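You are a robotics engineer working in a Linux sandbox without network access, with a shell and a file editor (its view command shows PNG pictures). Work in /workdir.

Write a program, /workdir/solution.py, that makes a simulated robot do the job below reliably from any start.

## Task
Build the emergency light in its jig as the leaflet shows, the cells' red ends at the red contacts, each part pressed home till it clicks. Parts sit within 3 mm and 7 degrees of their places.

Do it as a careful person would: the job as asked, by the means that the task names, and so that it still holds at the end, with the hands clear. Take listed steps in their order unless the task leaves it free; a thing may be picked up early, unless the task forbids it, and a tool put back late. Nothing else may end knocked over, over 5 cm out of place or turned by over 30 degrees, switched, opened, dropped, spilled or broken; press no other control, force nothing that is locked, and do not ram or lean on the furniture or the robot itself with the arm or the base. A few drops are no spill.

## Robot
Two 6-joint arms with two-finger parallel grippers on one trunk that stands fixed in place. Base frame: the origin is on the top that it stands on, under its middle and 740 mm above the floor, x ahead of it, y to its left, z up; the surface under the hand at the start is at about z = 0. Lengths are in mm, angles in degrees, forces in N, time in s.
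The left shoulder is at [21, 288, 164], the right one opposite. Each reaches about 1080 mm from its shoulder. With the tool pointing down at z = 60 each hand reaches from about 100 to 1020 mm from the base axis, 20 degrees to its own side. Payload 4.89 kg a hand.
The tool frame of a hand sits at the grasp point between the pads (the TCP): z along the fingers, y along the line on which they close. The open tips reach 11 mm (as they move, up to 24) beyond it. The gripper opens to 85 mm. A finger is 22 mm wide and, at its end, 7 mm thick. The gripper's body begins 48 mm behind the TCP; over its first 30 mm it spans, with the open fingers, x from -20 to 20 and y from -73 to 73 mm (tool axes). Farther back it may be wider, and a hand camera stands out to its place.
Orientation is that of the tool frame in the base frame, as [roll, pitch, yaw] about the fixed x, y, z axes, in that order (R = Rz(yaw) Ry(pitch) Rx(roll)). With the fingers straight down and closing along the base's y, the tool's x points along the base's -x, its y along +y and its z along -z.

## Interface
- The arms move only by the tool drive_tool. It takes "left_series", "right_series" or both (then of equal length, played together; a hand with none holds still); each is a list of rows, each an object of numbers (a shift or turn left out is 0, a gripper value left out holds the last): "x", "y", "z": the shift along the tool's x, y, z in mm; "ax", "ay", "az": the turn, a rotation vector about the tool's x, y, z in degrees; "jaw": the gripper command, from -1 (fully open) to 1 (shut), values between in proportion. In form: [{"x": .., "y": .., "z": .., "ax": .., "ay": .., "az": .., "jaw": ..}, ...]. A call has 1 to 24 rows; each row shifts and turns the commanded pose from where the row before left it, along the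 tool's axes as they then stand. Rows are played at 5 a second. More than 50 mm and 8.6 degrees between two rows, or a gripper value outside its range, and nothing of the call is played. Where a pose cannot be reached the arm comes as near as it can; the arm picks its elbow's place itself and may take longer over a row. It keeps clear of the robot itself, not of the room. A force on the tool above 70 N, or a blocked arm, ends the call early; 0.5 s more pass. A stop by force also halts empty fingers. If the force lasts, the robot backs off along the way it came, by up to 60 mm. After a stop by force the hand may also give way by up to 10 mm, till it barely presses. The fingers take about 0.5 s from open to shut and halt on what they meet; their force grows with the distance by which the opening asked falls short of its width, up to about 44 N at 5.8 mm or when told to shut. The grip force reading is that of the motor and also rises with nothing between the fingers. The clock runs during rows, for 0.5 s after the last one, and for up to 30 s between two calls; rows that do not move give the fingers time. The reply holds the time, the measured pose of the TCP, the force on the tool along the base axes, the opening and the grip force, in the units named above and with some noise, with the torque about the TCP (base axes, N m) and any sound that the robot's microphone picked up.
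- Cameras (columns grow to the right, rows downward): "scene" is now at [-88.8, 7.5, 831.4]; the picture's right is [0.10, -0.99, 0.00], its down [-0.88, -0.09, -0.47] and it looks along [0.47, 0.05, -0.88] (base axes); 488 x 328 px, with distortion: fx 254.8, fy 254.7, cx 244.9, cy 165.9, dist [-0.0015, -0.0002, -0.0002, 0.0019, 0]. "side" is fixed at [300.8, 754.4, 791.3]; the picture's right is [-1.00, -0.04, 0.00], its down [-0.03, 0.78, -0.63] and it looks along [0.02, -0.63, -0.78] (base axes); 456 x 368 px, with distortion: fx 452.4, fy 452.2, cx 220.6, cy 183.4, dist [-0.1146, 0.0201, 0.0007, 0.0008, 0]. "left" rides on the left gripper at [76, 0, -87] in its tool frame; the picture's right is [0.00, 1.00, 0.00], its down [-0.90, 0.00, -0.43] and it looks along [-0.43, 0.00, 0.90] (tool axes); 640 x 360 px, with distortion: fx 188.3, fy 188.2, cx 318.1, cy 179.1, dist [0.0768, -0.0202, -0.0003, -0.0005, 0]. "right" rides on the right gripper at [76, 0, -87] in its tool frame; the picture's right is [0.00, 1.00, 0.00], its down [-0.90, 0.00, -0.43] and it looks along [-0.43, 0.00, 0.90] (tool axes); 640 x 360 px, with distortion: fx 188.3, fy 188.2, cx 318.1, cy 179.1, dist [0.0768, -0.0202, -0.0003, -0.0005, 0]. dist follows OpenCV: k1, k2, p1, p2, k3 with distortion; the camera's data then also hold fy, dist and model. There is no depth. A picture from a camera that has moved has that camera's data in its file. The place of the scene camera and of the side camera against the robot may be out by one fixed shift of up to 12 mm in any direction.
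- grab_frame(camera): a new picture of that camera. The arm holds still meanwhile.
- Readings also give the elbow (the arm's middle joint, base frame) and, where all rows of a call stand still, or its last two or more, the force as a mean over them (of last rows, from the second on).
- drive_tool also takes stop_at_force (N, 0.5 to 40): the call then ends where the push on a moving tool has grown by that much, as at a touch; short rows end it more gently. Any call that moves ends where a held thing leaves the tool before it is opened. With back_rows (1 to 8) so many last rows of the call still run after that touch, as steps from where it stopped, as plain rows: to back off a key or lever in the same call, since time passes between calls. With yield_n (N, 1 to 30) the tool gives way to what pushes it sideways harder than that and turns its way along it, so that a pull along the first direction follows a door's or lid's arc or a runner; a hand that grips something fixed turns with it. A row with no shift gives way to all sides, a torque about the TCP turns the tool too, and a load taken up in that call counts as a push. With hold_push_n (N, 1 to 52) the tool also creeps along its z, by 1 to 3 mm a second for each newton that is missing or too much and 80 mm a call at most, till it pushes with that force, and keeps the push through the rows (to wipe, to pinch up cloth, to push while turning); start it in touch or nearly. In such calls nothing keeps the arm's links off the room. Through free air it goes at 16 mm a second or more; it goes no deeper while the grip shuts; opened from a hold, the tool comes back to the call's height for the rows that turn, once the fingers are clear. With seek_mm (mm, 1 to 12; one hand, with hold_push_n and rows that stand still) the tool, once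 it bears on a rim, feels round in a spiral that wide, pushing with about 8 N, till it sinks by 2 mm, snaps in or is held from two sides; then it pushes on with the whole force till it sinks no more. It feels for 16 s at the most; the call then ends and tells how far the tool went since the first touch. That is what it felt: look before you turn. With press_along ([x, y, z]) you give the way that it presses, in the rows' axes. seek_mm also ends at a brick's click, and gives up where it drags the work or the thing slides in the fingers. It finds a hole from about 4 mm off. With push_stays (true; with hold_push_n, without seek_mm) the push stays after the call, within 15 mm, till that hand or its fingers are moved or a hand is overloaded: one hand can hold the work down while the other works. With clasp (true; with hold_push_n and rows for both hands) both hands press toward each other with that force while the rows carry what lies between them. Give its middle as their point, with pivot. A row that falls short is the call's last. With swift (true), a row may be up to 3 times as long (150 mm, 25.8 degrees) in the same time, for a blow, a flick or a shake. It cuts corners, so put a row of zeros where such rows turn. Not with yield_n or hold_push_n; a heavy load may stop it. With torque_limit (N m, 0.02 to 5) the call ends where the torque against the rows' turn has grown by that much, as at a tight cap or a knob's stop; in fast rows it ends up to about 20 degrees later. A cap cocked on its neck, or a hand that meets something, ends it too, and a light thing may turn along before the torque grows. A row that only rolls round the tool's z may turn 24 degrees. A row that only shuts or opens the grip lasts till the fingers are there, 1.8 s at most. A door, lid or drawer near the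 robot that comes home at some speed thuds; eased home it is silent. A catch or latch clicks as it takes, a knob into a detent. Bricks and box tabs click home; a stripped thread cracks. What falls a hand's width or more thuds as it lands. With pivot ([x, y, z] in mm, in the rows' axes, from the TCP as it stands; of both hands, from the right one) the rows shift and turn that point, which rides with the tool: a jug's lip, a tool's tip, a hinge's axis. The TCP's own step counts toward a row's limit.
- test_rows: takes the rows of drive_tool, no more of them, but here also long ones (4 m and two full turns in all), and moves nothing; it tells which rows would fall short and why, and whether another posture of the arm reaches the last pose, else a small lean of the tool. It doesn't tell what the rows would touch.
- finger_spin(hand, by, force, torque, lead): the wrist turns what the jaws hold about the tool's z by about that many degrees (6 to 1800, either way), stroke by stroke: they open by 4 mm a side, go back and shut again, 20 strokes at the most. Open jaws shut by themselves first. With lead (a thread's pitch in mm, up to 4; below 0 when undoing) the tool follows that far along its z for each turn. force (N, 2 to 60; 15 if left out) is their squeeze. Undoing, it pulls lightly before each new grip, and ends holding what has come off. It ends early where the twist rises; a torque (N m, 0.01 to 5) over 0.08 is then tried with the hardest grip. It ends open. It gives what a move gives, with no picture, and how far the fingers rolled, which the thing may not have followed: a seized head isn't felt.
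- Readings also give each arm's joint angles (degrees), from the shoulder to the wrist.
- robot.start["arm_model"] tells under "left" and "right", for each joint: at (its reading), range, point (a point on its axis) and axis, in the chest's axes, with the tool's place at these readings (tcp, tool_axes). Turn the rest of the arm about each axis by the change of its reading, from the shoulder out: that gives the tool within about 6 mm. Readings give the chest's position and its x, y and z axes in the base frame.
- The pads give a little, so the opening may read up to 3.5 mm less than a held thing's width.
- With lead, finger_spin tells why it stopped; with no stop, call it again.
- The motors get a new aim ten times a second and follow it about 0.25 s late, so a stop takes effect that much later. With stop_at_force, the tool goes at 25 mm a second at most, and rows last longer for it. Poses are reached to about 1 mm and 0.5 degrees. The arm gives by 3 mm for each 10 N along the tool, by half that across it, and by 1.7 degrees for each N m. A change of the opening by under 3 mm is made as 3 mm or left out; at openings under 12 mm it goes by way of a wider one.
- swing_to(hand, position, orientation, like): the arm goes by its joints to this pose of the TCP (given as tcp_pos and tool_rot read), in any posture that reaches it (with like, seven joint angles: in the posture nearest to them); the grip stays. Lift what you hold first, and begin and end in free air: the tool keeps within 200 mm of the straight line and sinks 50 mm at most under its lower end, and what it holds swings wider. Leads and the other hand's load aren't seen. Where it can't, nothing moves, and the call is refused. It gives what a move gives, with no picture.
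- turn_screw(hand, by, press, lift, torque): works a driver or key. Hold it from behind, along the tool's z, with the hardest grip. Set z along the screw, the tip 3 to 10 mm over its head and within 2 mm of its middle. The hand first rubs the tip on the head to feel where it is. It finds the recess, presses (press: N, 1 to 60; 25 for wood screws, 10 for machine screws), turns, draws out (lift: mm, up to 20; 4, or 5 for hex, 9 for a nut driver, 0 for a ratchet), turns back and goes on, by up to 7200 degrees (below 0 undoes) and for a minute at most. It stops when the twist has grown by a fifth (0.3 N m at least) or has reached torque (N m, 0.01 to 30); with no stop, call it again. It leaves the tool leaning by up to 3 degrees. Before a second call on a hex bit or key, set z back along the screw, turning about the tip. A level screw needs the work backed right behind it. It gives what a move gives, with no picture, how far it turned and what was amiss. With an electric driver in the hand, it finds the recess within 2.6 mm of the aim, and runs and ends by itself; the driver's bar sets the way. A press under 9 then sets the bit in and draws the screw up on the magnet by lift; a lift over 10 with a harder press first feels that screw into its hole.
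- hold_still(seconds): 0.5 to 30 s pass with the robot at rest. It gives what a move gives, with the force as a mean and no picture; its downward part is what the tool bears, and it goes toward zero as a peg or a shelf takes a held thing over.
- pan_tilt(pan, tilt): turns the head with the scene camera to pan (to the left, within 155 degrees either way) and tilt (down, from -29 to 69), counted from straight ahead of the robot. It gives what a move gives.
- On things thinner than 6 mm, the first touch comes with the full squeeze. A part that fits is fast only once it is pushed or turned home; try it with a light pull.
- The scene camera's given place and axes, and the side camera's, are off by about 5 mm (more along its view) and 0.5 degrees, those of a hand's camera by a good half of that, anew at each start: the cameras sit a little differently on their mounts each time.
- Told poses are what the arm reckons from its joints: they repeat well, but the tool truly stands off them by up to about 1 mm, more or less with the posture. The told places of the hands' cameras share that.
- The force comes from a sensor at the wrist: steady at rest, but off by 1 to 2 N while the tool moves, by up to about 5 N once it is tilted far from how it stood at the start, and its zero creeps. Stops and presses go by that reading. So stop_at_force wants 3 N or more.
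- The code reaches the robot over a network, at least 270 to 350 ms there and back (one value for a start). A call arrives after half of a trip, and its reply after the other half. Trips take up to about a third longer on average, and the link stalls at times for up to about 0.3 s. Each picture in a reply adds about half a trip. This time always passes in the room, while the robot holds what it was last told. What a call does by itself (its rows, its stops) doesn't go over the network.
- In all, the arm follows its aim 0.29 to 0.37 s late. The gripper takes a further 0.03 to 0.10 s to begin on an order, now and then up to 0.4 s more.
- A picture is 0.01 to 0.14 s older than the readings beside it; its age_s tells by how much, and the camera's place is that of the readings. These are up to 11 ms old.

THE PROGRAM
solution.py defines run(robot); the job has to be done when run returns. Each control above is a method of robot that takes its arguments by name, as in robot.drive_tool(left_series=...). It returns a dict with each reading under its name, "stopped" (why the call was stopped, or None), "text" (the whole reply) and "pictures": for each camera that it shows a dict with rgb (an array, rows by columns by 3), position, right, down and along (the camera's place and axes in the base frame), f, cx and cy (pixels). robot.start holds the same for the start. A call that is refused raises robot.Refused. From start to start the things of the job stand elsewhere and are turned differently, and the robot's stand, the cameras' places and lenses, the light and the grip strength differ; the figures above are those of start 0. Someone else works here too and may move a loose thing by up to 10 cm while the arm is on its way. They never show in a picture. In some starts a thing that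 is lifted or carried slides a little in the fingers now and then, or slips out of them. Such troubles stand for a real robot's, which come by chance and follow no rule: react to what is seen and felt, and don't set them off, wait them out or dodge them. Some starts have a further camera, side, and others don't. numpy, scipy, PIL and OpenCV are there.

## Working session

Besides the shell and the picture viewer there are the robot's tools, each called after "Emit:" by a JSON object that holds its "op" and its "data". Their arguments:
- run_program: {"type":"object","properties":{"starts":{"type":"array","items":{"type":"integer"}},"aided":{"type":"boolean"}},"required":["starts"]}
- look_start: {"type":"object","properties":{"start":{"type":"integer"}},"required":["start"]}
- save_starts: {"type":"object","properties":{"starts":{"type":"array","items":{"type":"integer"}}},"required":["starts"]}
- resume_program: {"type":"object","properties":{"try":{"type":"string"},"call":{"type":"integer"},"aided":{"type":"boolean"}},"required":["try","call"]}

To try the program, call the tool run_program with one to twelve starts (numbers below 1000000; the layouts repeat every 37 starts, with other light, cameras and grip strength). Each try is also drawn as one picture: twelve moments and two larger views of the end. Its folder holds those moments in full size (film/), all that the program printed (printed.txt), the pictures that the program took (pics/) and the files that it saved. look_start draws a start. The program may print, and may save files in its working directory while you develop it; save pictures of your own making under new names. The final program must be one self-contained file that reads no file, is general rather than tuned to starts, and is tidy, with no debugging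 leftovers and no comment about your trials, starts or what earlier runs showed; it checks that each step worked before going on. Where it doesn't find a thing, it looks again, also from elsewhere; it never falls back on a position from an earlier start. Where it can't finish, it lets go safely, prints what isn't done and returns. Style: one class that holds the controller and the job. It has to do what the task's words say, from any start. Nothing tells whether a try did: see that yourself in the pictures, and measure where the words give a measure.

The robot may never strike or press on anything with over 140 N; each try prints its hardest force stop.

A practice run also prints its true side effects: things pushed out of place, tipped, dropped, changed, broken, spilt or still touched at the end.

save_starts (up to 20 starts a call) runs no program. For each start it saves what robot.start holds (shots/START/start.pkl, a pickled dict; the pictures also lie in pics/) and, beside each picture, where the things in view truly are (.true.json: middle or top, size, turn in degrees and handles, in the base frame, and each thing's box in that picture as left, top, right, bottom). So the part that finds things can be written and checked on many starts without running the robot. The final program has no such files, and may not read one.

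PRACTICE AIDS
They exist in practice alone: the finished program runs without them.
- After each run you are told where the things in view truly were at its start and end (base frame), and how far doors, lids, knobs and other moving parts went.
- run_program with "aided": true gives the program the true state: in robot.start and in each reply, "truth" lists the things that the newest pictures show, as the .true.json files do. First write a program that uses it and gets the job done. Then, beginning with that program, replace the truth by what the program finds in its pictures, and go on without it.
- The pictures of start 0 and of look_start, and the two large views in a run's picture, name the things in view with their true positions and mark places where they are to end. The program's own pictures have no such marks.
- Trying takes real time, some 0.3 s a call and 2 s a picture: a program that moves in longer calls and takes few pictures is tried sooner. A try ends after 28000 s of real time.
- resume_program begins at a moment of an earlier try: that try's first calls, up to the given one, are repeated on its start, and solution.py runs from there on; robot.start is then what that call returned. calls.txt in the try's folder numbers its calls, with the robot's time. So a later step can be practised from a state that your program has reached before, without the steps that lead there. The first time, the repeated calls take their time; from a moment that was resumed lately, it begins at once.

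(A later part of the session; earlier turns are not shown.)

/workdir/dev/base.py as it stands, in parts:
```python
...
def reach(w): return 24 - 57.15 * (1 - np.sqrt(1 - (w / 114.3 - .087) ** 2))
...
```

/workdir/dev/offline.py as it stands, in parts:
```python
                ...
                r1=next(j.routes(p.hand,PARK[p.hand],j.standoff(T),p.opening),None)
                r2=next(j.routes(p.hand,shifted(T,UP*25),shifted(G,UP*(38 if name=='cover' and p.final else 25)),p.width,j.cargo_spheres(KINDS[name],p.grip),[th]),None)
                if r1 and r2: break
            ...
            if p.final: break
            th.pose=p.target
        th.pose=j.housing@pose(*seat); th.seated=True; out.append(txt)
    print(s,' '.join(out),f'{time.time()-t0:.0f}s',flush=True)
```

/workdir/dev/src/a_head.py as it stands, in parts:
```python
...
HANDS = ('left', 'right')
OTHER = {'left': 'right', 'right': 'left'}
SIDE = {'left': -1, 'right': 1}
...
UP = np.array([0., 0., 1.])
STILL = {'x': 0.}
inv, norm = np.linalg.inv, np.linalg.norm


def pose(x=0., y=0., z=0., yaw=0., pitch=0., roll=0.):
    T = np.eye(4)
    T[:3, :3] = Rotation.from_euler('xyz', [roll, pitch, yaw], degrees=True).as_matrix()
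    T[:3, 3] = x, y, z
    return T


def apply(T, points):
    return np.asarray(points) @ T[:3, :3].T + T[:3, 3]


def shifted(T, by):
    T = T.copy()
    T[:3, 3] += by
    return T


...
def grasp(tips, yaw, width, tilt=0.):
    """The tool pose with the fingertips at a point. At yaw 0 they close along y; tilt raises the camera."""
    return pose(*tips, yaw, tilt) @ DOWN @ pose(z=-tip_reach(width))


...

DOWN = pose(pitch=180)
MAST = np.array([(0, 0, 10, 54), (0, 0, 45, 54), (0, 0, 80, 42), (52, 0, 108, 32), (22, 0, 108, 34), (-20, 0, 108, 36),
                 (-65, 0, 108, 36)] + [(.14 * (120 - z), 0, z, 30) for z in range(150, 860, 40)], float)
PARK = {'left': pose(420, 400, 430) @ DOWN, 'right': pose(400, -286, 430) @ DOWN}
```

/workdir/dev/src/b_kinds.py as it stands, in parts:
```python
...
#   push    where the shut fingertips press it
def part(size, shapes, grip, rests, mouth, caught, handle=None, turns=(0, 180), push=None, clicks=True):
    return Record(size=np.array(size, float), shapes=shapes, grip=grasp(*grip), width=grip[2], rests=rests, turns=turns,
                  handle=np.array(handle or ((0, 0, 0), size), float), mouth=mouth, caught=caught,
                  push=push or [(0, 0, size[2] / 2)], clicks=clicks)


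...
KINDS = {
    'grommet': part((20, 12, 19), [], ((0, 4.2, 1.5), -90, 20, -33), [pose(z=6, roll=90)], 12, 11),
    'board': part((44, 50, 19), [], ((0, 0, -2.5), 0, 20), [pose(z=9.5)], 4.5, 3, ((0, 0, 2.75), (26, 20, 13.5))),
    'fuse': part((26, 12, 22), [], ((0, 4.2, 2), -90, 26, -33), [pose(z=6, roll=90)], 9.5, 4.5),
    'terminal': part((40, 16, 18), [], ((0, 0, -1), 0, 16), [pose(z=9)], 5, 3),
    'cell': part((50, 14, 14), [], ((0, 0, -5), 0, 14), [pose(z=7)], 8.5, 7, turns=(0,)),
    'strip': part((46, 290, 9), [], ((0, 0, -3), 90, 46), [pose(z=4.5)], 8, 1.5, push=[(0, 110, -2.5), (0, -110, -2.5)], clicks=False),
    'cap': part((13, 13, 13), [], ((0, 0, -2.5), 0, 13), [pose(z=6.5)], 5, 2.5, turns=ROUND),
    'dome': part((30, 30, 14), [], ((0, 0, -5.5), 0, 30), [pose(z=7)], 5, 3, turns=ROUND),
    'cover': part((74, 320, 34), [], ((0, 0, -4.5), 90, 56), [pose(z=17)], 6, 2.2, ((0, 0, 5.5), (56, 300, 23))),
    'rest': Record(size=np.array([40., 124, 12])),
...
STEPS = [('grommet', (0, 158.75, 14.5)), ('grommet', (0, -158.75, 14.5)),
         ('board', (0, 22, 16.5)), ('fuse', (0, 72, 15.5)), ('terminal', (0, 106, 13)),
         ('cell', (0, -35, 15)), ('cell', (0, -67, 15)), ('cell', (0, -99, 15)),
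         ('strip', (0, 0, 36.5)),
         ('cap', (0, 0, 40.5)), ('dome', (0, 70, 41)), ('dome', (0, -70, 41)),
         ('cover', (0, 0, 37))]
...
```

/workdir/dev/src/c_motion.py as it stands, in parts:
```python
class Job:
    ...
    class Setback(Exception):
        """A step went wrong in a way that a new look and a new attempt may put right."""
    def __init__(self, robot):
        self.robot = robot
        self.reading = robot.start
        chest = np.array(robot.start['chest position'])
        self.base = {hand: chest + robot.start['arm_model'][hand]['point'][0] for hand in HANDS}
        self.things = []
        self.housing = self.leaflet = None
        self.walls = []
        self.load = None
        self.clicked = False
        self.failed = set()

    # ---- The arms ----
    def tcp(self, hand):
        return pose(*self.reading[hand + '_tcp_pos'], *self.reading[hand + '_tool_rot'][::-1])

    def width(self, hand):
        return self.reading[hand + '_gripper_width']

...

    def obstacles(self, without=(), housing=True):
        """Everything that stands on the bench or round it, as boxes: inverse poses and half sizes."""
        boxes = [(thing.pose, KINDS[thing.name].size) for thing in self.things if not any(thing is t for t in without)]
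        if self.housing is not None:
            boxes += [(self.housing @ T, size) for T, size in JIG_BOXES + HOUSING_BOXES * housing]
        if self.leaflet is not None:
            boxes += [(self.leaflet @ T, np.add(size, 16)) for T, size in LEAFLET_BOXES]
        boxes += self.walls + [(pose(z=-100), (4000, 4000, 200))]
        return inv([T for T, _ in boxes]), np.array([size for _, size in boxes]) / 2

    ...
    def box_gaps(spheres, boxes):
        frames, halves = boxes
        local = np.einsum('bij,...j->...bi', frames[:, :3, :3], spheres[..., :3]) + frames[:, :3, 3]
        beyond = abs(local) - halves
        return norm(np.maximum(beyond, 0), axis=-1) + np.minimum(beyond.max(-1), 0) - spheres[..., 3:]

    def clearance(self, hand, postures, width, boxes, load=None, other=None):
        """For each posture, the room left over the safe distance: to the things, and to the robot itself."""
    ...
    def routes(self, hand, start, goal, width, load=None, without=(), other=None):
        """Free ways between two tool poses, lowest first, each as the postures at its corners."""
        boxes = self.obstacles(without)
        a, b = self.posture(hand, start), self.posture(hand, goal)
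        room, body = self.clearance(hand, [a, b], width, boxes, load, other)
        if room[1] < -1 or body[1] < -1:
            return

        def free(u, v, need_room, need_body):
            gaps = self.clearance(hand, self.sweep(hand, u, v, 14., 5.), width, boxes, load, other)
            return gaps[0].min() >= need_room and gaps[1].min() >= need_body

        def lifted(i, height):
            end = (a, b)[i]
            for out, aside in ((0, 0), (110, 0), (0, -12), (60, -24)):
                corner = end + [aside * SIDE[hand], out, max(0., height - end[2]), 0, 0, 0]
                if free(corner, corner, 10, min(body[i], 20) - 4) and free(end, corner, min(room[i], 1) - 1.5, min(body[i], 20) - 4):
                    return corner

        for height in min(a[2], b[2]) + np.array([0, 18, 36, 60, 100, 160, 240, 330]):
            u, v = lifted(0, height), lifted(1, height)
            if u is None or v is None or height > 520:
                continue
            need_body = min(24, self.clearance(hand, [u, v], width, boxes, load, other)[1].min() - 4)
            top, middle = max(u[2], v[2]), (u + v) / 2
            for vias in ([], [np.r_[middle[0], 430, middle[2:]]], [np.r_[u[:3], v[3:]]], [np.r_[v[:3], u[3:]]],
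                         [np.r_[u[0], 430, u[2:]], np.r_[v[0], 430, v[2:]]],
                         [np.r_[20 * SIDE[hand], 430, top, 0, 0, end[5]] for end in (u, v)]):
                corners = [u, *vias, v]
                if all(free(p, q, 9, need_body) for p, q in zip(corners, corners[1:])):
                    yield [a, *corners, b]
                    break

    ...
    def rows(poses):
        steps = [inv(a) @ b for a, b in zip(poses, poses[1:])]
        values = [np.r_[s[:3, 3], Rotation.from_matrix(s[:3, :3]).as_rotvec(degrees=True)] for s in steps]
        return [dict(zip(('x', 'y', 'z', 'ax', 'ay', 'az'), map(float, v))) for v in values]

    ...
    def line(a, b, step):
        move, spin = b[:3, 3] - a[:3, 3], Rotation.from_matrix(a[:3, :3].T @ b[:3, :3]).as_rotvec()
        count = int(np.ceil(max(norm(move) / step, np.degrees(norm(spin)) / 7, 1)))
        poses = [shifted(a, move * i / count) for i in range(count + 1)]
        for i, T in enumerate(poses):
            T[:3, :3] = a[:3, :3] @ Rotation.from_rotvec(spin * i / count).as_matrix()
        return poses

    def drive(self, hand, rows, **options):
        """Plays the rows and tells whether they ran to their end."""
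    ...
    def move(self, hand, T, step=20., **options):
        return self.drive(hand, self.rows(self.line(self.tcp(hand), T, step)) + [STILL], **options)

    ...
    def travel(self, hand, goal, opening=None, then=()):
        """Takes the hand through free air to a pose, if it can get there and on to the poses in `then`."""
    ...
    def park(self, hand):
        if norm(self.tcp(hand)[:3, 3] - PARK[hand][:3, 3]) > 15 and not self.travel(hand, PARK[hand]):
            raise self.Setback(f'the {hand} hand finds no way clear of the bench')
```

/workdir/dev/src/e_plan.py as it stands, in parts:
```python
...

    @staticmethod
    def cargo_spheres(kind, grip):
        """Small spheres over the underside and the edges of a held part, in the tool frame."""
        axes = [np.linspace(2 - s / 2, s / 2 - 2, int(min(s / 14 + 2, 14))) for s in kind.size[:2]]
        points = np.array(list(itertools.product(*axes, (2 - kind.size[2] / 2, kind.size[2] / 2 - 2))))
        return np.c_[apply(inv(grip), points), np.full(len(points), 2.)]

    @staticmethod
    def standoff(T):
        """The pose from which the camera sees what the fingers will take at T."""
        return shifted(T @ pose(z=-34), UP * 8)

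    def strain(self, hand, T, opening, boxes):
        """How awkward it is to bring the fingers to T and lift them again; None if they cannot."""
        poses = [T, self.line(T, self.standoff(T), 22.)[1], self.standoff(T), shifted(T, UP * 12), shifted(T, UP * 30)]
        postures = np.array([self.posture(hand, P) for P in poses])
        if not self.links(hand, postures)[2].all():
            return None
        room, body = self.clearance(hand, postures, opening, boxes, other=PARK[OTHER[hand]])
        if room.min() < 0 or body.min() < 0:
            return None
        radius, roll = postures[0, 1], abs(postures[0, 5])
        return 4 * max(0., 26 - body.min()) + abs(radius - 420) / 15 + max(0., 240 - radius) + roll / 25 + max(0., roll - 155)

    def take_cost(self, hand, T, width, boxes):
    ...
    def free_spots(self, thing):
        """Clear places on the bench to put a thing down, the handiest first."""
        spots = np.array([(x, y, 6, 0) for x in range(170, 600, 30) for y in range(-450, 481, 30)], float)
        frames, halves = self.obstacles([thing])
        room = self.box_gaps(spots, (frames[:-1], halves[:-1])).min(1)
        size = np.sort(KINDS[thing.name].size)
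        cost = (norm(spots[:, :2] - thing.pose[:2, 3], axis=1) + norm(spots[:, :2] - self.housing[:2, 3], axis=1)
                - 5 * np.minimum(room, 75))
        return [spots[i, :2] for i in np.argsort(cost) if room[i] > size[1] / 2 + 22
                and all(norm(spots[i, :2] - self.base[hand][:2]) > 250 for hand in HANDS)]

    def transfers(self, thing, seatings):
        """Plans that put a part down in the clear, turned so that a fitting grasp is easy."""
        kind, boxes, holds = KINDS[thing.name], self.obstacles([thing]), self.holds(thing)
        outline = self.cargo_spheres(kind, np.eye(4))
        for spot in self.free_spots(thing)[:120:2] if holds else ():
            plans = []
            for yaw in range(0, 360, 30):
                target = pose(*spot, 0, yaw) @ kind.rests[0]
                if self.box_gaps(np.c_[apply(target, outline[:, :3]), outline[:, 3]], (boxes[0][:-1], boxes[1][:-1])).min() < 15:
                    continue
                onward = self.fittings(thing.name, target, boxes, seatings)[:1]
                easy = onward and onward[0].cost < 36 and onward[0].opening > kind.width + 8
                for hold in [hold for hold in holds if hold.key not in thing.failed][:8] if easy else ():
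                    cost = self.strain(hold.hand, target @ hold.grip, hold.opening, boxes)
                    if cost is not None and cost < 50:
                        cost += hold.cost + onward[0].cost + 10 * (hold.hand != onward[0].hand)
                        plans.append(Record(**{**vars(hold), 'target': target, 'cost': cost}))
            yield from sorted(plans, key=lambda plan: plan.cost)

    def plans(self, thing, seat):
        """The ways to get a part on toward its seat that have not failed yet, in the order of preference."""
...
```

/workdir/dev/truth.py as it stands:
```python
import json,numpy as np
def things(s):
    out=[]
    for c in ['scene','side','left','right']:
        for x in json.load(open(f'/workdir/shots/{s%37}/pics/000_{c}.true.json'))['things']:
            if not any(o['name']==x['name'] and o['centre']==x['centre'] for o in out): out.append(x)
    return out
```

View /workdir/pics/a.png

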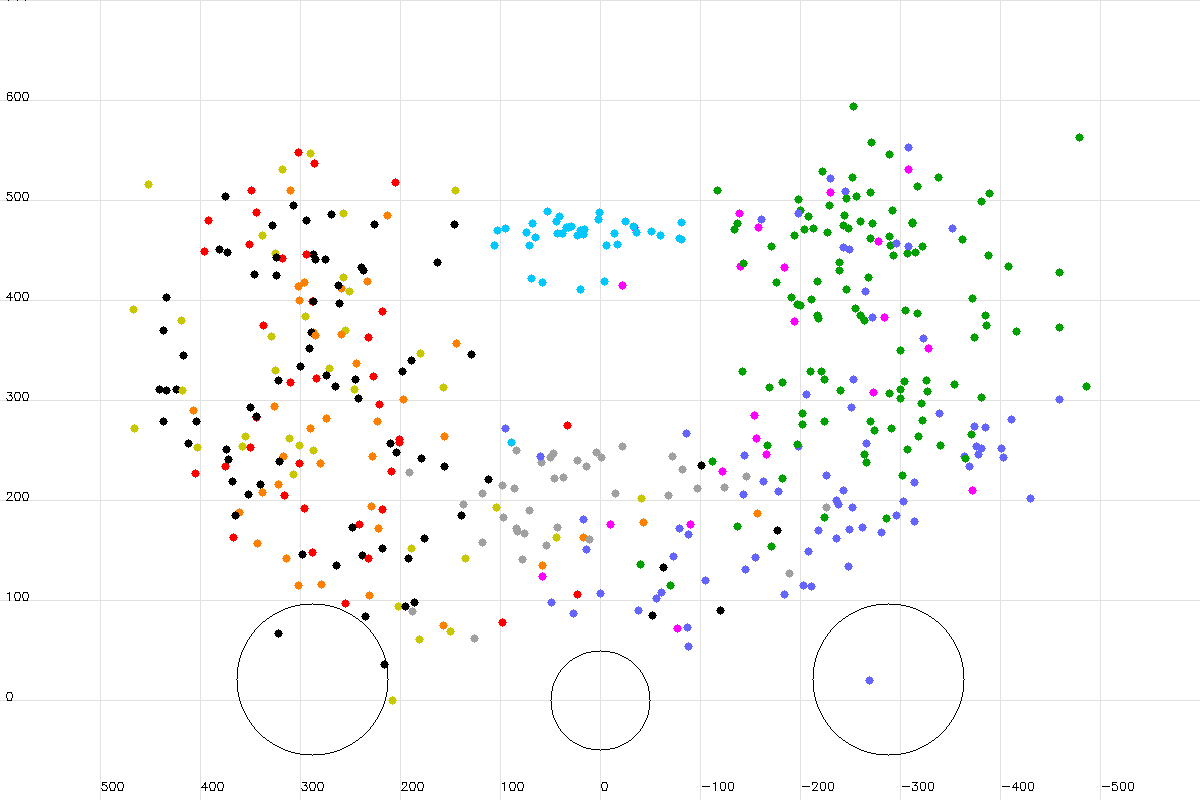

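```bash
cd /workdir/dev && python3 - <<'E'
import re
p='src/c_motion.py'; s=open(p).read()
s=s.replace("""        self.clicked = False
        self.failed = set()
""","""        self.clicked = False
        self.mount = {hand: np.eye(4) for hand in HANDS}
""")
s=s.replace("""    def obstacles(self, without=(), housing=True):""","""    def obstacles(self, without=(), housing=True, floor=0.):""")
s=s.replace("[(pose(z=-100), (4000, 4000, 200))]","[(pose(z=floor - 100), (4000, 4000, 200))]")
s=s.replace("""        boxes = self.obstacles(without)
        a, b = self.posture(hand, start), self.posture(hand, goal)
        room, body = self.clearance(hand, [a, b], width, boxes, load, other)
        if room[1] < -1 or body[1] < -1:
            return

        def free(u, v, need_room, need_body):""","""        low, high = self.obstacles(without), self.obstacles(without, floor=HEADROOM)
        a, b = self.posture(hand, start), self.posture(hand, goal)
        room, body = self.clearance(hand, [a, b], width, low, load, other)
        if room[1] < -1 or body[1] < -1:
            return

        def free(u, v, boxes, need_room, need_body):""")
s=s.replace("""            for out, aside in ((0, 0), (110, 0), (0, -12), (60, -24)):
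                corner = end + [aside * SIDE[hand], out, max(0., height - end[2]), 0, 0, 0]
                if free(corner, corner, 10, min(body[i], 20) - 4) and free(end, corner, min(room[i], 1) - 1.5, min(body[i], 20) - 4):
                    return corner
""","""            need_body = min(body[i], 20) - 4
            for out, aside in ((0, 0), (110, 0), (0, -12), (60, -24)):
                corner = end + [aside * SIDE[hand], out, max(0., height - end[2]), 0, 0, 0]
                if free(corner, corner, high, 10, need_body) and free(end, corner, low, min(room[i], 1) - 1.5, need_body):
                    return corner
""")
s=s.replace("self.clearance(hand, [u, v], width, boxes, load, other)[1].min() - 4)","self.clearance(hand, [u, v], width, low, load, other)[1].min() - 4)")
s=s.replace("if all(free(p, q, 9, need_body)","if all(free(p, q, high, 9, need_body)")
s=s.replace("np.array([0, 18, 36, 60, 100, 160, 240, 330])","np.array([0, 15, 30, 50, 75, 110, 170, 250, 340])")
open(p,'w').write(s)
p='src/a_head.py'; s=open(p).read()
s=s.replace("STILL = {'x': 0.}\n","STILL = {'x': 0.}\nHEADROOM = 32.\n")
open(p,'w').write(s)

p='src/e_plan.py'; s=open(p).read()
s=s.replace("""    def cargo_spheres(kind, grip):
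        \"\"\"Small spheres over the underside and the edges of a held part, in the tool frame.\"\"\"""","""    def outline(kind, T):
        \"\"\"Small spheres over the faces of a part at pose T.\"\"\"""")
s=s.replace("return np.c_[apply(inv(grip), points), np.full(len(points), 2.)]","return np.c_[apply(T, points), np.full(len(points), 2.)]")
s=s.replace("""        outline = self.cargo_spheres(kind, np.eye(4))
""","")
s=s.replace("""                if self.box_gaps(np.c_[apply(target, outline[:, :3]), outline[:, 3]], (boxes[0][:-1], boxes[1][:-1])).min() < 15:""","""                if self.box_gaps(self.outline(kind, target), boxes)[:, :-1].min() < 15:""")
s=s.replace("""        frames, halves = self.obstacles([thing])
        room = self.box_gaps(spots, (frames[:-1], halves[:-1])).min(1)
""","""        room = self.box_gaps(spots, self.obstacles([thing]))[:, :-1].min(1)
""")
s=s.replace("""        radius, roll = postures[0, 1], abs(postures[0, 5])
        return 4 * max(0., 26 - body.min()) + abs(radius - 420) / 15 + max(0., 240 - radius) + roll / 25 + max(0., roll - 155)
""","""        return self.awkwardness(postures[0], body.min())
""")
s=s.replace("""    def strain(self, hand, T, opening, boxes):""","""    @staticmethod
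    def awkwardness(posture, body_gap):
        radius, roll = posture[1], abs(posture[5])
        return 4 * max(0., 26 - body_gap) + abs(radius - 420) / 15 + max(0., 240 - radius) + roll / 25 + max(0., roll - 155)

    def viewpoints(self, point, distance):
        \"\"\"Hands and tool poses from which a hand camera sees a point from that far, easiest first.\"\"\"
        boxes, found = self.obstacles(floor=HEADROOM), []
        turns = [pose(yaw=yaw, pitch=tilt) @ DOWN for yaw in range(-150, 181, 30) for tilt in (-12, 5, 20, 35, 50)]
        poses = [shifted(T, point - T[:3, :3] @ (LENS + SIGHT * distance)) for T in turns]
        for hand in HANDS:
            postures = np.array([self.posture(hand, T) for T in poses])
            room, body = self.clearance(hand, postures, self.width(hand), boxes, other=PARK[OTHER[hand]])
            far_side = max(0., SIDE[hand] * (point[1] - self.housing[1, 3]))
            found += [(self.awkwardness(posture, gap) + abs(posture[5]) / 10 + 200 * (1 + T[2, :3] @ SIGHT) + far_side / 5, hand, T)
                      for T, posture, free, gap in zip(poses, postures, room, body) if free > 3 and gap > 5]
        return [way[1:] for way in sorted(found, key=lambda way: way[0])]

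    def strain(self, hand, T, opening, boxes):""")
open(p,'w').write(s)
p='src/a_head.py'; s=open(p).read()
s=s.replace("DOWN = pose(pitch=180)\n","DOWN = pose(pitch=180)\nLENS, SIGHT = np.array([76., 0., -87.]), np.array([-.24, 0., .97])\n")
open(p,'w').write(s)
p='offline.py'; s=open(p).read()
s=s.replace("j.cargo_spheres(KINDS[name],p.grip)","j.outline(KINDS[name],inv(p.grip))").replace("            th.pose=p.target\n","            th.pose=p.target; th.failed=set()\n")
open(p,'w').write(s)
E
cat > src/f_job.py <<'E'
    # ---- Handling the parts ----

    def take(self, thing, plan):
        """Looks at a part from just short of the grasp, takes it and lifts it. False if the arm cannot get there."""
        hand, grip = plan.hand, pose(yaw=plan.turn) @ plan.grip
        self.park(OTHER[hand])
        if not self.travel(hand, self.standoff(thing.pose @ grip), plan.opening, [thing.pose @ grip]):
            return False
        self.locate(thing, hand)
        self.seize(thing, hand, thing.pose @ grip, inv(plan.grip), plan.width, plan.opening)
        return True

    def seize(self, thing, hand, T, held, width, opening):
        """Closes the fingers on a part at tool pose T, where it lies in the hand as `held` says, and lifts it."""
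        if not (self.move(hand, T @ pose(z=-16), 12.) and self.move(hand, T, 4., stop_at_force=6.)):
            raise self.Setback(f'the fingers met something beside the {thing.name}')
        miss = (inv(T) @ self.tcp(hand))[:3, 3]
        if not -4.5 < self.grip(hand, 0) - width < 2.5:
            self.grip(hand, opening)
            raise self.Setback(f'the fingers did not close on the {thing.name}')
        held = pose(x=-miss[0], z=-miss[2]) @ held
        self.load = Record(hand=hand, thing=thing, held=held, width=self.width(hand), spheres=self.outline(KINDS[thing.name], held))
        self.move(hand, shifted(self.tcp(hand), UP * 28), 10.)
        self.check_hold()

    def check_hold(self):
        load = self.load
        load.thing.pose = self.tcp(load.hand) @ load.held
        if self.width(load.hand) < load.width - 5:
            self.load = None
            raise self.Setback(f'the {load.thing.name} has slipped out of the fingers')

    def lower(self, hand, T, above):
        """Lowers the hand onto pose T till it touches, and tells how far over T it has stopped."""
        self.move(hand, shifted(T, UP * above), 10.)
        self.move(hand, shifted(T, UP * -4), 2.5, stop_at_force=4.)
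        return self.tcp(hand)[2, 3] - T[2, 3]

    def bear_down(self, hand, limit):
        """Pushes straight down, harder step by step, till the part clicks or the force nears the limit, then eases off."""
        start, rest, depth = self.tcp(hand), self.reading[hand + '_force'][2], 0.
        while not self.clicked and depth < 24:
            step = min(6., (limit - self.reading[hand + '_force'][2] + rest) / STIFFNESS)
            if step < 1.2:
                break
            depth += step
            if not self.drive(hand, self.rows(self.line(start, shifted(start, UP * -step), 3.)) + [STILL]):
                return
        sunk = start[2, 3] - self.tcp(hand)[2, 3]
        if depth - sunk > 1.5:
            self.drive(hand, self.rows([start, shifted(start, UP * (depth - sunk - 1))]))

    def release(self, spare=6.):
        load, self.load = self.load, None
        load.thing.pose, load.thing.failed = self.tcp(load.hand) @ load.held, set()
        self.grip(load.hand, load.width + spare)
        self.back_off(load.hand)

    def back_off(self, hand):
        T = self.tcp(hand)
        self.drive(hand, self.rows(self.line(T, T @ pose(z=-12), 12.) + self.line(T @ pose(z=-12), self.standoff(T), 14.)[1:]) + [STILL])

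    def carry(self, target, height):
        """Carries the held part to a height over a pose, and sees how it lies in the fingers there."""
        hand, T = self.load.hand, target @ inv(self.load.held)
        arrived = self.travel(hand, shifted(T, UP * height), then=[T])
        self.check_hold()
        return arrived

    def put_down(self, target):
        """Sets the held part down on the bench. False if the arm cannot get there."""
        hand, thing = self.load.hand, self.load.thing
        if not self.carry(target, 30):
            return False
        self.sight_load()
        gap = self.lower(hand, target @ inv(self.load.held), 9)
        self.check_hold()
        if gap > 6:
            self.move(hand, shifted(self.tcp(hand), UP * 25))
            return False
        self.release(9.)
        thing.pose = shifted(thing.pose, UP * (target[2, 3] - thing.pose[2, 3]))
        return True

    def set_aside(self):
        """Puts the held part down on the nearest free spot that the arm can reach."""
        load = self.load
        kind, boxes = KINDS[load.thing.name], self.obstacles([load.thing])
        for spot, rest in itertools.product(self.free_spots(load.thing)[:60:3], kind.rests):
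            targets = [pose(*spot, 0, yaw) @ rest for yaw in range(0, 360, 30)]
            costs = [(self.strain(load.hand, T @ inv(load.held), load.width + 9, boxes), T) for T in targets
                     if self.box_gaps(self.outline(kind, T), boxes)[:, :-1].min() > 12]
            costs = [(cost, T) for cost, T in costs if cost is not None]
            if costs and self.put_down(min(costs, key=lambda way: way[0])[1]):
                return
        raise self.Setback(f'there is no place to put the {load.thing.name} down')

    def fit_in(self, seat):
        """Brings the held part into the guides of its seat, pushes it as far as the fingers may and lets go."""
        hand, thing = self.load.hand, self.load.thing
        kind = KINDS[thing.name]
        if not self.carry(self.housing @ seat, kind.hover):
            raise self.Setback(f'the {hand} hand finds no way to the seat of the {thing.name}')
        for _ in range(3):
            self.sight_load(seat)
            home = self.housing @ seat @ inv(self.load.held)
            self.clicked = False
            gap = self.lower(hand, home, kind.mouth + 4)
            self.check_hold()
            if gap < kind.mouth and kind.force:
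                self.bear_down(hand, kind.force)
                gap = self.tcp(hand)[2, 3] - home[2, 3]
            if self.clicked or gap < kind.caught:
                thing.hold = Record(hand=hand, held=self.load.held, width=self.load.width)
                return self.release()
            self.move(hand, shifted(home, UP * kind.hover), 10.)
        raise self.Setback(f'the {thing.name} does not enter its seat')

    def press(self, thing, seat):
        """Presses a part home with the shut fingertips, and tells how far it then stands over its seat."""
        kind, gaps = KINDS[thing.name], []
        boxes = self.obstacles([t for t in self.things if t.seated or t is thing], housing=False)
        for point in kind.push:
            ways = [(hand, grasp(apply(self.housing @ seat, point), yaw, 0)) for hand in HANDS for yaw in (0, 180)]
            ways = [(self.strain(hand, T, 0, boxes), hand, T) for hand, T in ways]
            ways = [(cost + 30 * (hand != thing.hold.hand), hand, T) for cost, hand, T in ways if cost is not None]
            for _, hand, T in sorted(ways, key=lambda way: way[0]):
                self.park(OTHER[hand])
                if self.travel(hand, shifted(T, UP * 32), 0., [T]):
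                    break
            else:
                raise self.Setback(f'no hand can press the {thing.name}')
            if -3.5 < self.lower(hand, T, kind.caught + 5) < kind.caught + 1:
                self.bear_down(hand, 56. if kind.clicks else 20.)
            gaps.append(self.tcp(hand)[2, 3] - T[2, 3])
            self.back_off(hand)
        return hand, max(gaps, key=abs)

    def take_out(self, thing, at):
        """Lifts a part that would not go home out of its guides, as it was brought in, and sets it aside."""
        hold = thing.hold
        T = at @ inv(hold.held)
        self.park(OTHER[hold.hand])
        if self.travel(hold.hand, self.standoff(T), hold.width + 7, [T]):
            self.seize(thing, hold.hand, T, hold.held, hold.width, hold.width + 7)
            self.set_aside()

    # ---- The job ----

    def bring(self, thing, seat):
        """Gets a part into the guides of its seat, by way of free spots where need be, and returns its pose there."""
        for _ in range(5):
            self.inspect(thing)
            for plan in itertools.islice(self.plans(thing, seat), 16):
                thing.failed.add(plan.key)
                if self.take(thing, plan):
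                    break
            else:
                thing.failed.clear()
                raise self.Setback(f'no hand can take the {thing.name}')
            if plan.final:
                self.fit_in(plan.target)
                return plan.target
            if not self.put_down(plan.target):
                self.set_aside()
        raise self.Setback(f'the {thing.name} does not come to lie as needed')

    def install(self, thing, seat):
        """Fits one part and makes sure that it is home."""
        kind = KINDS[thing.name]
        seat = self.bring(thing, seat)
        hand, home = thing.hold.hand, self.clicked
        if not home:
            hand, gap = self.press(thing, seat)
            home = self.clicked or abs(gap) < (.8 if kind.clicks else 2.)
            if not home and -2 < gap < kind.mouth:
                self.take_out(thing, shifted(self.housing @ seat, UP * gap))
        if not (home and self.confirm(thing, seat, hand)):
            raise self.Setback(f'the {thing.name} is not home')
        thing.pose, thing.seated = self.housing @ seat, True

    def recover(self):
        """Frees the hands after a setback and gets them off the bench."""
        if self.load and self.width(self.load.hand) < self.load.width - 5:
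            self.load.thing.pose = self.tcp(self.load.hand) @ self.load.held
            self.load = None
        for hand in HANDS:
            if self.tcp(hand)[2, 3] < 62:
                if self.load:
                    self.move(hand, shifted(self.tcp(hand), UP * 25), 10.)
                else:
                    self.back_off(hand)
        if self.load:
            self.set_aside()

    def step(self, name, seat):
        """Carries out one step of the leaflet, with new attempts after setbacks."""
        for _ in range(ATTEMPTS):
            try:
                self.recover()
                thing = self.choose(name, apply(self.housing, seat[:3, 3]))
                thing.attempts += 1
                return self.install(thing, seat)
            except self.Setback as setback:
                print(f'Trying again: {setback}.')
        raise self.Setback(f'the {name} could not be fitted')

    def retire(self):
        """Leaves the hands empty and clear of the work."""
        for action in (self.recover, *(lambda hand=hand: self.park(hand) for hand in HANDS)):
            try:
                action()
            except (self.Setback, self.robot.Refused) as trouble:
                print(f'While clearing the hands: {trouble}.')

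    def run(self):
        left = list(STEPS)
        try:
            self.survey()
            while left:
                self.step(left[0][0], pose(*left[0][1]))
                left.pop(0)
            print('The emergency light is built.')
        except (self.Setback, self.robot.Refused) as trouble:
            print(f'Stopped: {trouble}. Not fitted: {", ".join(name for name, _ in left)}.')
        self.retire()
E
python3 - <<'E'
p='/workdir/dev/src/a_head.py'; s=open(p).read()
s=s.replace("HEADROOM = 32.\n","HEADROOM = 32.\nSTIFFNESS = 2.6\nATTEMPTS = 7\n")
open(p,'w').write(s)
p='/workdir/dev/src/b_kinds.py'; s=open(p).read()
s=s.replace("""def part(size, shapes, grip, rests, mouth, caught, handle=None, turns=(0, 180), push=None, clicks=True):""","""def part(size, shapes, grip, rests, mouth, caught, handle=None, turns=(0, 180), push=None, clicks=True, force=36., hover=25.):""")
s=s.replace("clicks=clicks)","clicks=clicks, force=force, hover=hover)")
s=s.replace("[pose(z=6, roll=90)], 12, 11)","[pose(z=6, roll=90), pose(z=6, roll=-90)], 12, 11, force=0)")
s=s.replace("[pose(z=6, roll=90)], 9.5, 4.5)","[pose(z=6, roll=90), pose(z=6, roll=-90)], 9.5, 6.5, force=26.)")
s=s.replace("clicks=False)","clicks=False, force=12.)")
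s=s.replace("((0, 0, 5.5), (56, 300, 23)))","((0, 0, 5.5), (56, 300, 23)), hover=38.)")
open(p,'w').write(s)
E
cat /workdir/runs/011_start0/printed.txt | cut -c1-170 | head -80
```

```text
[109.0, 398.0, 585.9] [ 70.15112933 266.00081955 585.60277118]
truth cable grommet [311.0, 424.0, 6.0] -163.0 90
at [310.7, 423.4, 24.8] [180.0, 0.0, -162.6] F [-0.7, 0.5, 0.4] w 30.1 t 14.9
grip [310.7, 423.3, 24.9] [180.0, 0.0, -162.6] F [-0.6, 0.4, 0.6] w 20.0 t 16.2
truth cable grommet [430.0, 399.0, 6.0] 23.0 90
g0 tool [[-0.5, -0.39, -0.77, 449.74], [-0.21, 0.92, -0.33, 407.38], [0.84, 0.0, -0.54, 23.15]]
at [450.3, 406.5, 23.6] [179.9, -56.9, -156.8] F [1.4, -0.1, -1.8] w 30.1 t 42.1
grip [450.3, 406.6, 23.7] [-180.0, -56.9, -156.8] F [1.8, 0.0, -1.3] w 20.0 t 43.4
hover [350.6, 196.1, 58.0] [179.9, 32.8, 89.9] F [-0.2, 1.5, -0.7] w 20.0 t 52.4
   now cable grommet [351.0, 179.0, 36.0] 90.0 2 [26.0, 46.0]
   target [350.  195.9  36.4]
touch [349.7, 195.7, 42.3] [180.0, 32.7, 89.9] F [-0.2, 2.2, -0.5] w 20.0 t 55.5 stopped in row 9 (left hand): the force on the tool changed by as much as was asked; the 
   now cable grommet [350.0, 178.0, 20.0] 90.0 2 [11.0, 30.0]
   now cable grommet [350.0, 179.0, 16.0] 89.0 0 [6.0, 25.0]
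touch [350.6, 179.0, 48.9] [179.9, -0.1, 179.8] F [-0.7, -0.2, 0.8] w 0.0 t 67.7 stopped in row 7 (left hand): the force on the tool changed by as much as was asked; the 
  press 5 [350.9, 178.8, 48.5] [179.9, 0.0, 179.8] F [-3.9, 0.7, 14.1] w 0.0 t 69.4
  press 9 [351.0, 178.5, 47.6] [-180.0, 0.1, 179.8] F [-3.2, 0.3, 22.7] w 0.0 t 71.1 heard: snap
up [350.0, 179.1, 79.9] [179.9, 0.0, 179.8] F [-0.5, -0.2, -0.5] w 0.0 t 72.6
   now cable grommet [351.0, 178.0, 15.0] 89.0 0 [5.0, 24.0]
truth cable grommet [162.0, 176.0, 6.0] -149.0 90
at [162.3, 175.7, 25.2] [-179.9, -0.4, 30.8] F [-0.3, -0.2, 0.4] w 30.1 t 84.5
grip [162.3, 175.7, 25.2] [-179.9, -0.4, 30.8] F [-0.4, -0.2, 0.7] w 20.0 t 85.9
truth cable grommet [430.0, 400.0, 6.0] 20.0 90
g1 tool [[-0.51, -0.34, -0.79, 450.15], [-0.19, 0.94, -0.29, 407.33], [0.84, 0.0, -0.54, 23.15]]
at [450.7, 407.5, 23.1] [-179.8, -56.9, -160.4] F [1.6, -0.5, -1.7] w 30.1 t 109.1
grip [450.7, 407.4, 23.2] [180.0, -57.4, -160.2] F [1.3, -0.4, -0.8] w 20.0 t 110.4
hover [350.2, -156.8, 58.7] [-179.9, 33.1, -89.9] F [-0.9, -0.2, 1.4] w 20.0 t 119.2
   now cable grommet [350.0, -140.0, 37.0] -90.0 0 [28.0, 47.0]
   target [ 350.  -157.4   36.4]
touch [350.6, -156.9, 44.9] [-179.9, 33.1, -89.9] F [-0.7, 0.3, 1.2] w 20.0 t 122.1 stopped in row 8 (left hand): the force on the tool changed by as much as was asked; t
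   now cable grommet [350.0, -140.0, 23.0] -90.0 0 [14.0, 33.0]
   now cable grommet [350.0, -139.0, 16.0] -90.0 0 [6.0, 25.0]
touch [350.3, -139.0, 48.8] [180.0, 0.2, 179.9] F [-0.3, 0.7, 1.0] w 0.0 t 133.9 stopped in row 7 (left hand): the force on the tool changed by as much as was asked; the 
  press 5 [350.5, -139.5, 48.6] [-179.9, 0.3, 179.9] F [-1.6, 2.1, 11.8] w 0.0 t 135.6
  press 9 [350.6, -139.7, 48.5] [-179.8, 0.2, 179.9] F [-3.7, 2.5, 20.7] w 0.0 t 137.3
  press 13 [350.6, -139.3, 47.8] [-179.8, 0.1, 179.9] F [-6.5, 5.7, 28.9] w 0.0 t 139.0 heard: snap
up [350.0, -138.6, 75.3] [-179.9, 0.2, 179.9] F [-0.5, -0.1, -0.7] w 0.0 t 140.6
   now cable grommet [350.0, -139.0, 15.0] -90.0 0 [5.0, 24.0]
truth red fuse [389.0, 218.0, 6.0] -172.0 90
at [389.2, 220.6, 26.0] [179.7, -0.1, 98.1] F [-0.4, 0.6, -0.1] w 32.0 t 151.9
grip [389.2, 220.6, 26.0] [179.7, -0.1, 98.1] F [-0.2, 1.0, -0.1] w 22.0 t 153.3
truth red fuse [430.0, 397.0, 6.0] -160.0 90
f tool [[-0.51, -0.34, -0.79, 450.35], [-0.19, 0.94, -0.29, 404.41], [0.84, 0.0, -0.54, 22.96]]
at [450.1, 404.7, 22.7] [179.8, -56.8, -160.0] F [1.8, -0.5, -2.2] w 35.6 t 173.2
grip [450.1, 404.6, 22.8] [179.8, -56.8, -160.0] F [1.5, -0.5, -2.0] w 25.9 t 174.6
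hover [350.5, 109.4, 58.9] [179.9, 33.1, 89.8] F [0.2, 1.6, -2.4] w 25.9 t 183.8
   now red fuse [350.0, 92.0, 37.0] 90.0 0 [26.0, 48.0]
   target [350.  109.   36.7]
touch [349.7, 109.1, 42.9] [179.9, 33.1, 89.8] F [-0.4, 2.1, -2.8] w 25.9 t 186.9 stopped in row 9 (left hand): the force on the tool changed by as much as was asked; the
   now red fuse [350.0, 92.0, 22.0] 90.0 0 [11.0, 33.0]
   now red fuse [350.0, 92.0, 21.0] 90.0 1 [10.0, 32.0]
touch [349.9, 91.8, 56.1] [-180.0, -0.1, -179.7] F [-0.4, -0.2, 0.4] w 0.0 t 198.1 stopped in row 4 (left hand): the force on the tool changed by as much as was asked; th
  press 5 [350.0, 91.4, 55.1] [-180.0, -0.1, -179.7] F [-2.6, 0.5, 11.5] w 0.0 t 199.8
  press 9 [349.9, 91.8, 53.7] [-179.8, -0.2, -179.7] F [-3.8, 0.1, 17.0] w 0.0 t 201.5
  press 13 [349.8, 91.6, 50.6] [-179.9, -0.1, -179.7] F [-5.6, 1.4, 21.7] w 0.0 t 203.2 heard: snap
up [349.7, 92.6, 83.2] [-180.0, -0.1, -179.7] F [-0.7, 0.7, -0.7] w 0.0 t 204.8
   now red fuse [350.0, 92.0, 16.0] 89.0 0 [5.0, 27.0]
truth white led strip [248.0, 4.0, 5.0] -93.0 0
at [248.1, 3.6, 22.4] [179.6, 0.1, 86.6] F [0.1, 0.4, 0.0] w 58.0 t 215.1
grip [247.9, 3.7, 22.6] [179.7, 0.1, 86.6] F [-0.7, 0.2, 0.2] w 46.1 t 217.0
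touch [350.1, 20.0, 54.8] [-179.9, 0.0, 89.8] F [-0.6, -0.2, 0.3] w 46.1 t 225.0 stopped in row 8 (left hand): the force on the tool changed by as much as was asked; the 
   now white led strip [350.0, 20.0, 37.0] -90.0 0 [32.0, 41.0]
touch [349.6, 138.0, 57.8] [179.9, -0.1, 179.8] F [-0.7, 0.8, 0.2] w 0.0 t 236.0 stopped in row 7 (left hand): the force on the tool changed by as much as was asked; the 
  press 5 [349.7, 137.9, 57.6] [179.9, -0.1, 179.8] F [-4.2, 2.5, 13.2] w 0.0 t 237.7
  press 9 [349.9, 137.9, 57.4] [179.9, -0.1, 179.8] F [-6.8, 4.2, 24.2] w 0.0 t 239.4
  press 13 [350.1, 137.8, 57.3] [179.9, -0.1, 179.8] F [-9.2, 5.2, 33.1] w 0.0 t 241.1
  press 16 [350.2, 137.6, 57.1] [179.9, 0.1, 179.8] F [-8.4, 6.7, 40.6] w 0.0 t 242.8
up [349.1, 137.6, 81.9] [179.9, -0.1, 179.8] F [-0.3, 0.9, -0.6] w 0.0 t 244.4
   now white led strip [350.0, 20.0, 37.0] -90.0 0 [32.0, 41.0]
touch [349.8, -97.6, 57.8] [179.7, -0.1, 179.9] F [-0.4, 0.3, 0.0] w 0.0 t 251.6 stopped in row 7 (left hand): the force on the tool changed by as much as was asked; the 
  press 5 [349.9, -97.7, 57.6] [179.7, 0.0, 179.9] F [-2.7, 2.8, 11.4] w 0.0 t 253.3
  press 9 [350.0, -97.8, 57.4] [179.7, 0.0, 179.9] F [-4.7, 5.4, 21.4] w 0.0 t 255.0
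  press 13 [350.2, -98.1, 57.3] [179.7, 0.0, 179.9] F [-6.0, 7.0, 28.7] w 0.0 t 256.8
  press 16 [350.4, -98.5, 57.2] [179.7, 0.0, 179.9] F [-7.7, 8.8, 36.1] w 0.0 t 258.5
up [349.8, -98.3, 81.8] [179.7, -0.1, 179.9] F [-0.2, 0.3, 0.0] w 0.0 t 260.0
   now white led strip [351.0, 19.0, 37.0] -90.0 0 [32.0, 41.0]
touch [350.2, 50.1, 57.8] [179.6, 0.4, -179.6] F [-0.9, 0.5, 0.2] w 0.0 t 266.8 stopped in row 8 (left hand): the force on the tool changed by as much as was asked; the c
  press 5 [350.2, 50.1, 57.6] [179.6, 0.3, -179.6] F [-4.0, 3.0, 13.0] w 0.0 t 268.6
  press 9 [350.2, 50.1, 57.4] [179.6, 0.3, -179.6] F [-6.2, 5.0, 23.7] w 0.0 t 270.3
  press 13 [350.2, 50.0, 57.3] [179.6, 0.3, -179.6] F [-8.2, 6.3, 32.1] w 0.0 t 272.0
```

```bash
cd /workdir; df -h . | tail -1; ls -la runs/016_start1/pics runs/016_start1; cat runs/016_start1/pics/*left.json | tail -40 | tr -d '\n ' ; echo; cat runs/016_start1/calls.txt | cut -c1-200; python3 -c "
import pickle
p=pickle.load(open('runs/011_start0/g0_hand.pkl','rb'))
print({k:v for k,v in p[0].items() if k!='rgb'}); print(p[1])"
```

```text
/dev/vda        252G  1.8G   80G   3% /
runs/016_start1:
total 1072
drwxr-xr-x  4 agent agent    4096 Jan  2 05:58 .
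drwxr-xr-x 19 agent agent    4096 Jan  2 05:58 ..
-rw-r--r--  1 agent agent      79 Jan  1  1970 calls.txt
drwxr-xr-x  2 agent agent    4096 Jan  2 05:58 film
-rw-r--r--  1 agent agent 1065838 Jan  1  1970 film.png
drwxr-xr-x  2 agent agent    4096 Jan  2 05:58 pics
-rw-r--r--  1 agent agent      14 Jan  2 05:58 printed.txt
-rw-r--r--  1 agent agent     259 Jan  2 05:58 solution.py

runs/016_start1/pics:
total 1372
drwxr-xr-x 2 agent agent   4096 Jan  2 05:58 .
drwxr-xr-x 4 agent agent   4096 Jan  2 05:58 ..
-rw-r--r-- 1 agent agent    272 Jan  1  1970 000_left.json
-rw-r--r-- 1 agent agent 297715 Jan  1  1970 000_left.png
-rw-r--r-- 1 agent agent    271 Jan  1  1970 000_right.json
-rw-r--r-- 1 agent agent 280404 Jan  1  1970 000_right.png
-rw-r--r-- 1 agent agent    275 Jan  1  1970 000_scene.json
-rw-r--r-- 1 agent agent 257876 Jan  1  1970 000_scene.png
-rw-r--r-- 1 agent agent    275 Jan  1  1970 000_side.json
-rw-r--r-- 1 agent agent 234401 Jan  1  1970 000_side.png
-rw-r--r-- 1 agent agent    271 Jan  1  1970 007_left.json
-rw-r--r-- 1 agent agent 296243 Jan  1  1970 007_left.png
{"position":[482.7,44.3,403.9],"right":[0.0006,1.0,-0.0016],"down":[0.9032,0.0001,0.4294],"along":[0.4294,-0.0017,-0.9032],"f":188.3,"cx":318.1,"cy":179.1,"fy":188.2,"dist":[0.0768,-0.0202,-0.0003,-0.0005,0],"model":"radial","age_s":0.051}{"position":[482.8,44.5,440.2],"right":[0.0007,1.0,-0.0012],"down":[0.903,-0.0001,0.4297],"along":[0.4297,-0.0013,-0.903],"f":188.3,"cx":318.1,"cy":179.1,"fy":188.2,"dist":[0.0768,-0.0202,-0.0003,-0.0005,0],"model":"radial","age_s":0.023}
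1 5.6 s drive_tool
2 11.3 s drive_tool
3 17.1 s drive_tool
4 17.4 s grab_frame
{'position': array([478.9, 419.6, 173.8]), 'right': array([-3.861e-01,  9.224e-01, -5.000e-04]), 'down': array([ 0.7867,  0.3291, -0.5223]), 'along': array([-0.4816, -0.2021, -0.8527]), 'f': 188.3, 'cx': 318.1, 'cy': 179.1, 'fy': 188.2, 'dist': array([ 0.0768, -0.0202, -0.0003, -0.0005,  0.    ]), 'model': 'radial', 'age_s': 0.078}
[{'name': 'white led strip', 'centre': [248.0, 4.0, 5.0], 'size': [290.0, 46.0, 9.0], 'yaw': -93.0, 'tilt': 0, 'foot_top_z': [0.0, 9.0]}, {'name': 'green cell', 'centre': [472.0, -248.0, 13.0], 'size': [14.0, 50.0, 14.0], 'yaw': -100.0, 'tilt': 8, 'foot_top_z': [5.0, 21.0]}, {'name': 'green cell', 'centre': [464.0, -289.0, 13.0], 'size': [14.0, 50.0, 14.0], 'yaw': -100.0, 'tilt': 7, 'foot_top_z': [5.0, 21.0]}, {'name': 'green cell', 'centre': [319.0, -304.0, 7.0], 'size': [14.0, 50.0, 14.0], 'yaw': 51.0, 'tilt': 0, 'foot_top_z': [0.0, 14.0]}, {'name': 'charger board', 'centre': [547.0, 290.0, 9.0], 'size': [50.0, 44.0, 19.0], 'yaw': -92.0, 'tilt': 0, 'foot_top_z': [0.0, 19.0]}, {'name': 'red fuse', 'centre': [389.0, 218.0, 6.0], 'size': [12.0, 26.0, 22.0], 'yaw': -172.0, 'tilt': 90, 'foot_top_z': [0.0, 12.0]}, {'name': 'terminal block', 'centre': [368.0, 287.0, 9.0], 'size': [16.0, 40.0, 18.0], 'yaw': -162.0, 'tilt': 0, 'foot_top_z': [0.0, 18.0]}, {'name': 'cable grommet', 'centre': [429.0, 399.0, 45.0], 'size': [12.0, 20.0, 19.0], 'yaw': -33.0, 'tilt': 90, 'foot_top_z': [39.0, 51.0]}, {'name': 'cable grommet', 'centre': [162.0, 176.0, 6.0], 'size': [12.0, 20.0, 19.0], 'yaw': -149.0, 'tilt': 90, 'foot_top_z': [0.0, 12.0]}, {'name': 'opal dome', 'centre': [383.0, -272.0, 7.0], 'size': [30.0, 30.0, 14.0], 'yaw': -133.0, 'tilt': 0, 'foot_top_z': [0.0, 14.0]}, {'name':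 'opal dome', 'centre': [244.0, -364.0, 7.0], 'size': [30.0, 30.0, 14.0], 'yaw': -70.0, 'tilt': 0, 'foot_top_z': [0.0, 14.0]}, {'name': 'pilot cap', 'centre': [176.0, -90.0, 7.0], 'size': [13.0, 13.0, 13.0], 'yaw': 53.0, 'tilt': 0, 'foot_top_z': [0.0, 13.0]}, {'name': 'clear cover', 'centre': [489.0, 53.0, 17.0], 'size': [320.0, 74.0, 34.0], 'yaw': -90.0, 'tilt': 0, 'foot_top_z': [0.0, 35.0]}, {'name': 'fuse stand', 'centre': [345.0, 350.0, 6.0], 'size': [36.0, 44.0, 12.0], 'yaw': -90.0, 'tilt': 0, 'foot_top_z': [0.0, 13.0]}, {'name': 'cell rest', 'centre': [464.0, -289.0, 6.0], 'size': [124.0, 40.0, 12.0], 'yaw': -100.0, 'tilt': 0, 'foot_top_z': [0.0, 12.0]}, {'name': 'emergency light housing', 'centre': [350.0, 20.0, 21.0], 'size': [320.0, 74.0, 41.0], 'yaw': -90.0, 'tilt': 0, 'foot_top_z': [0.0, 41.0]}]
```

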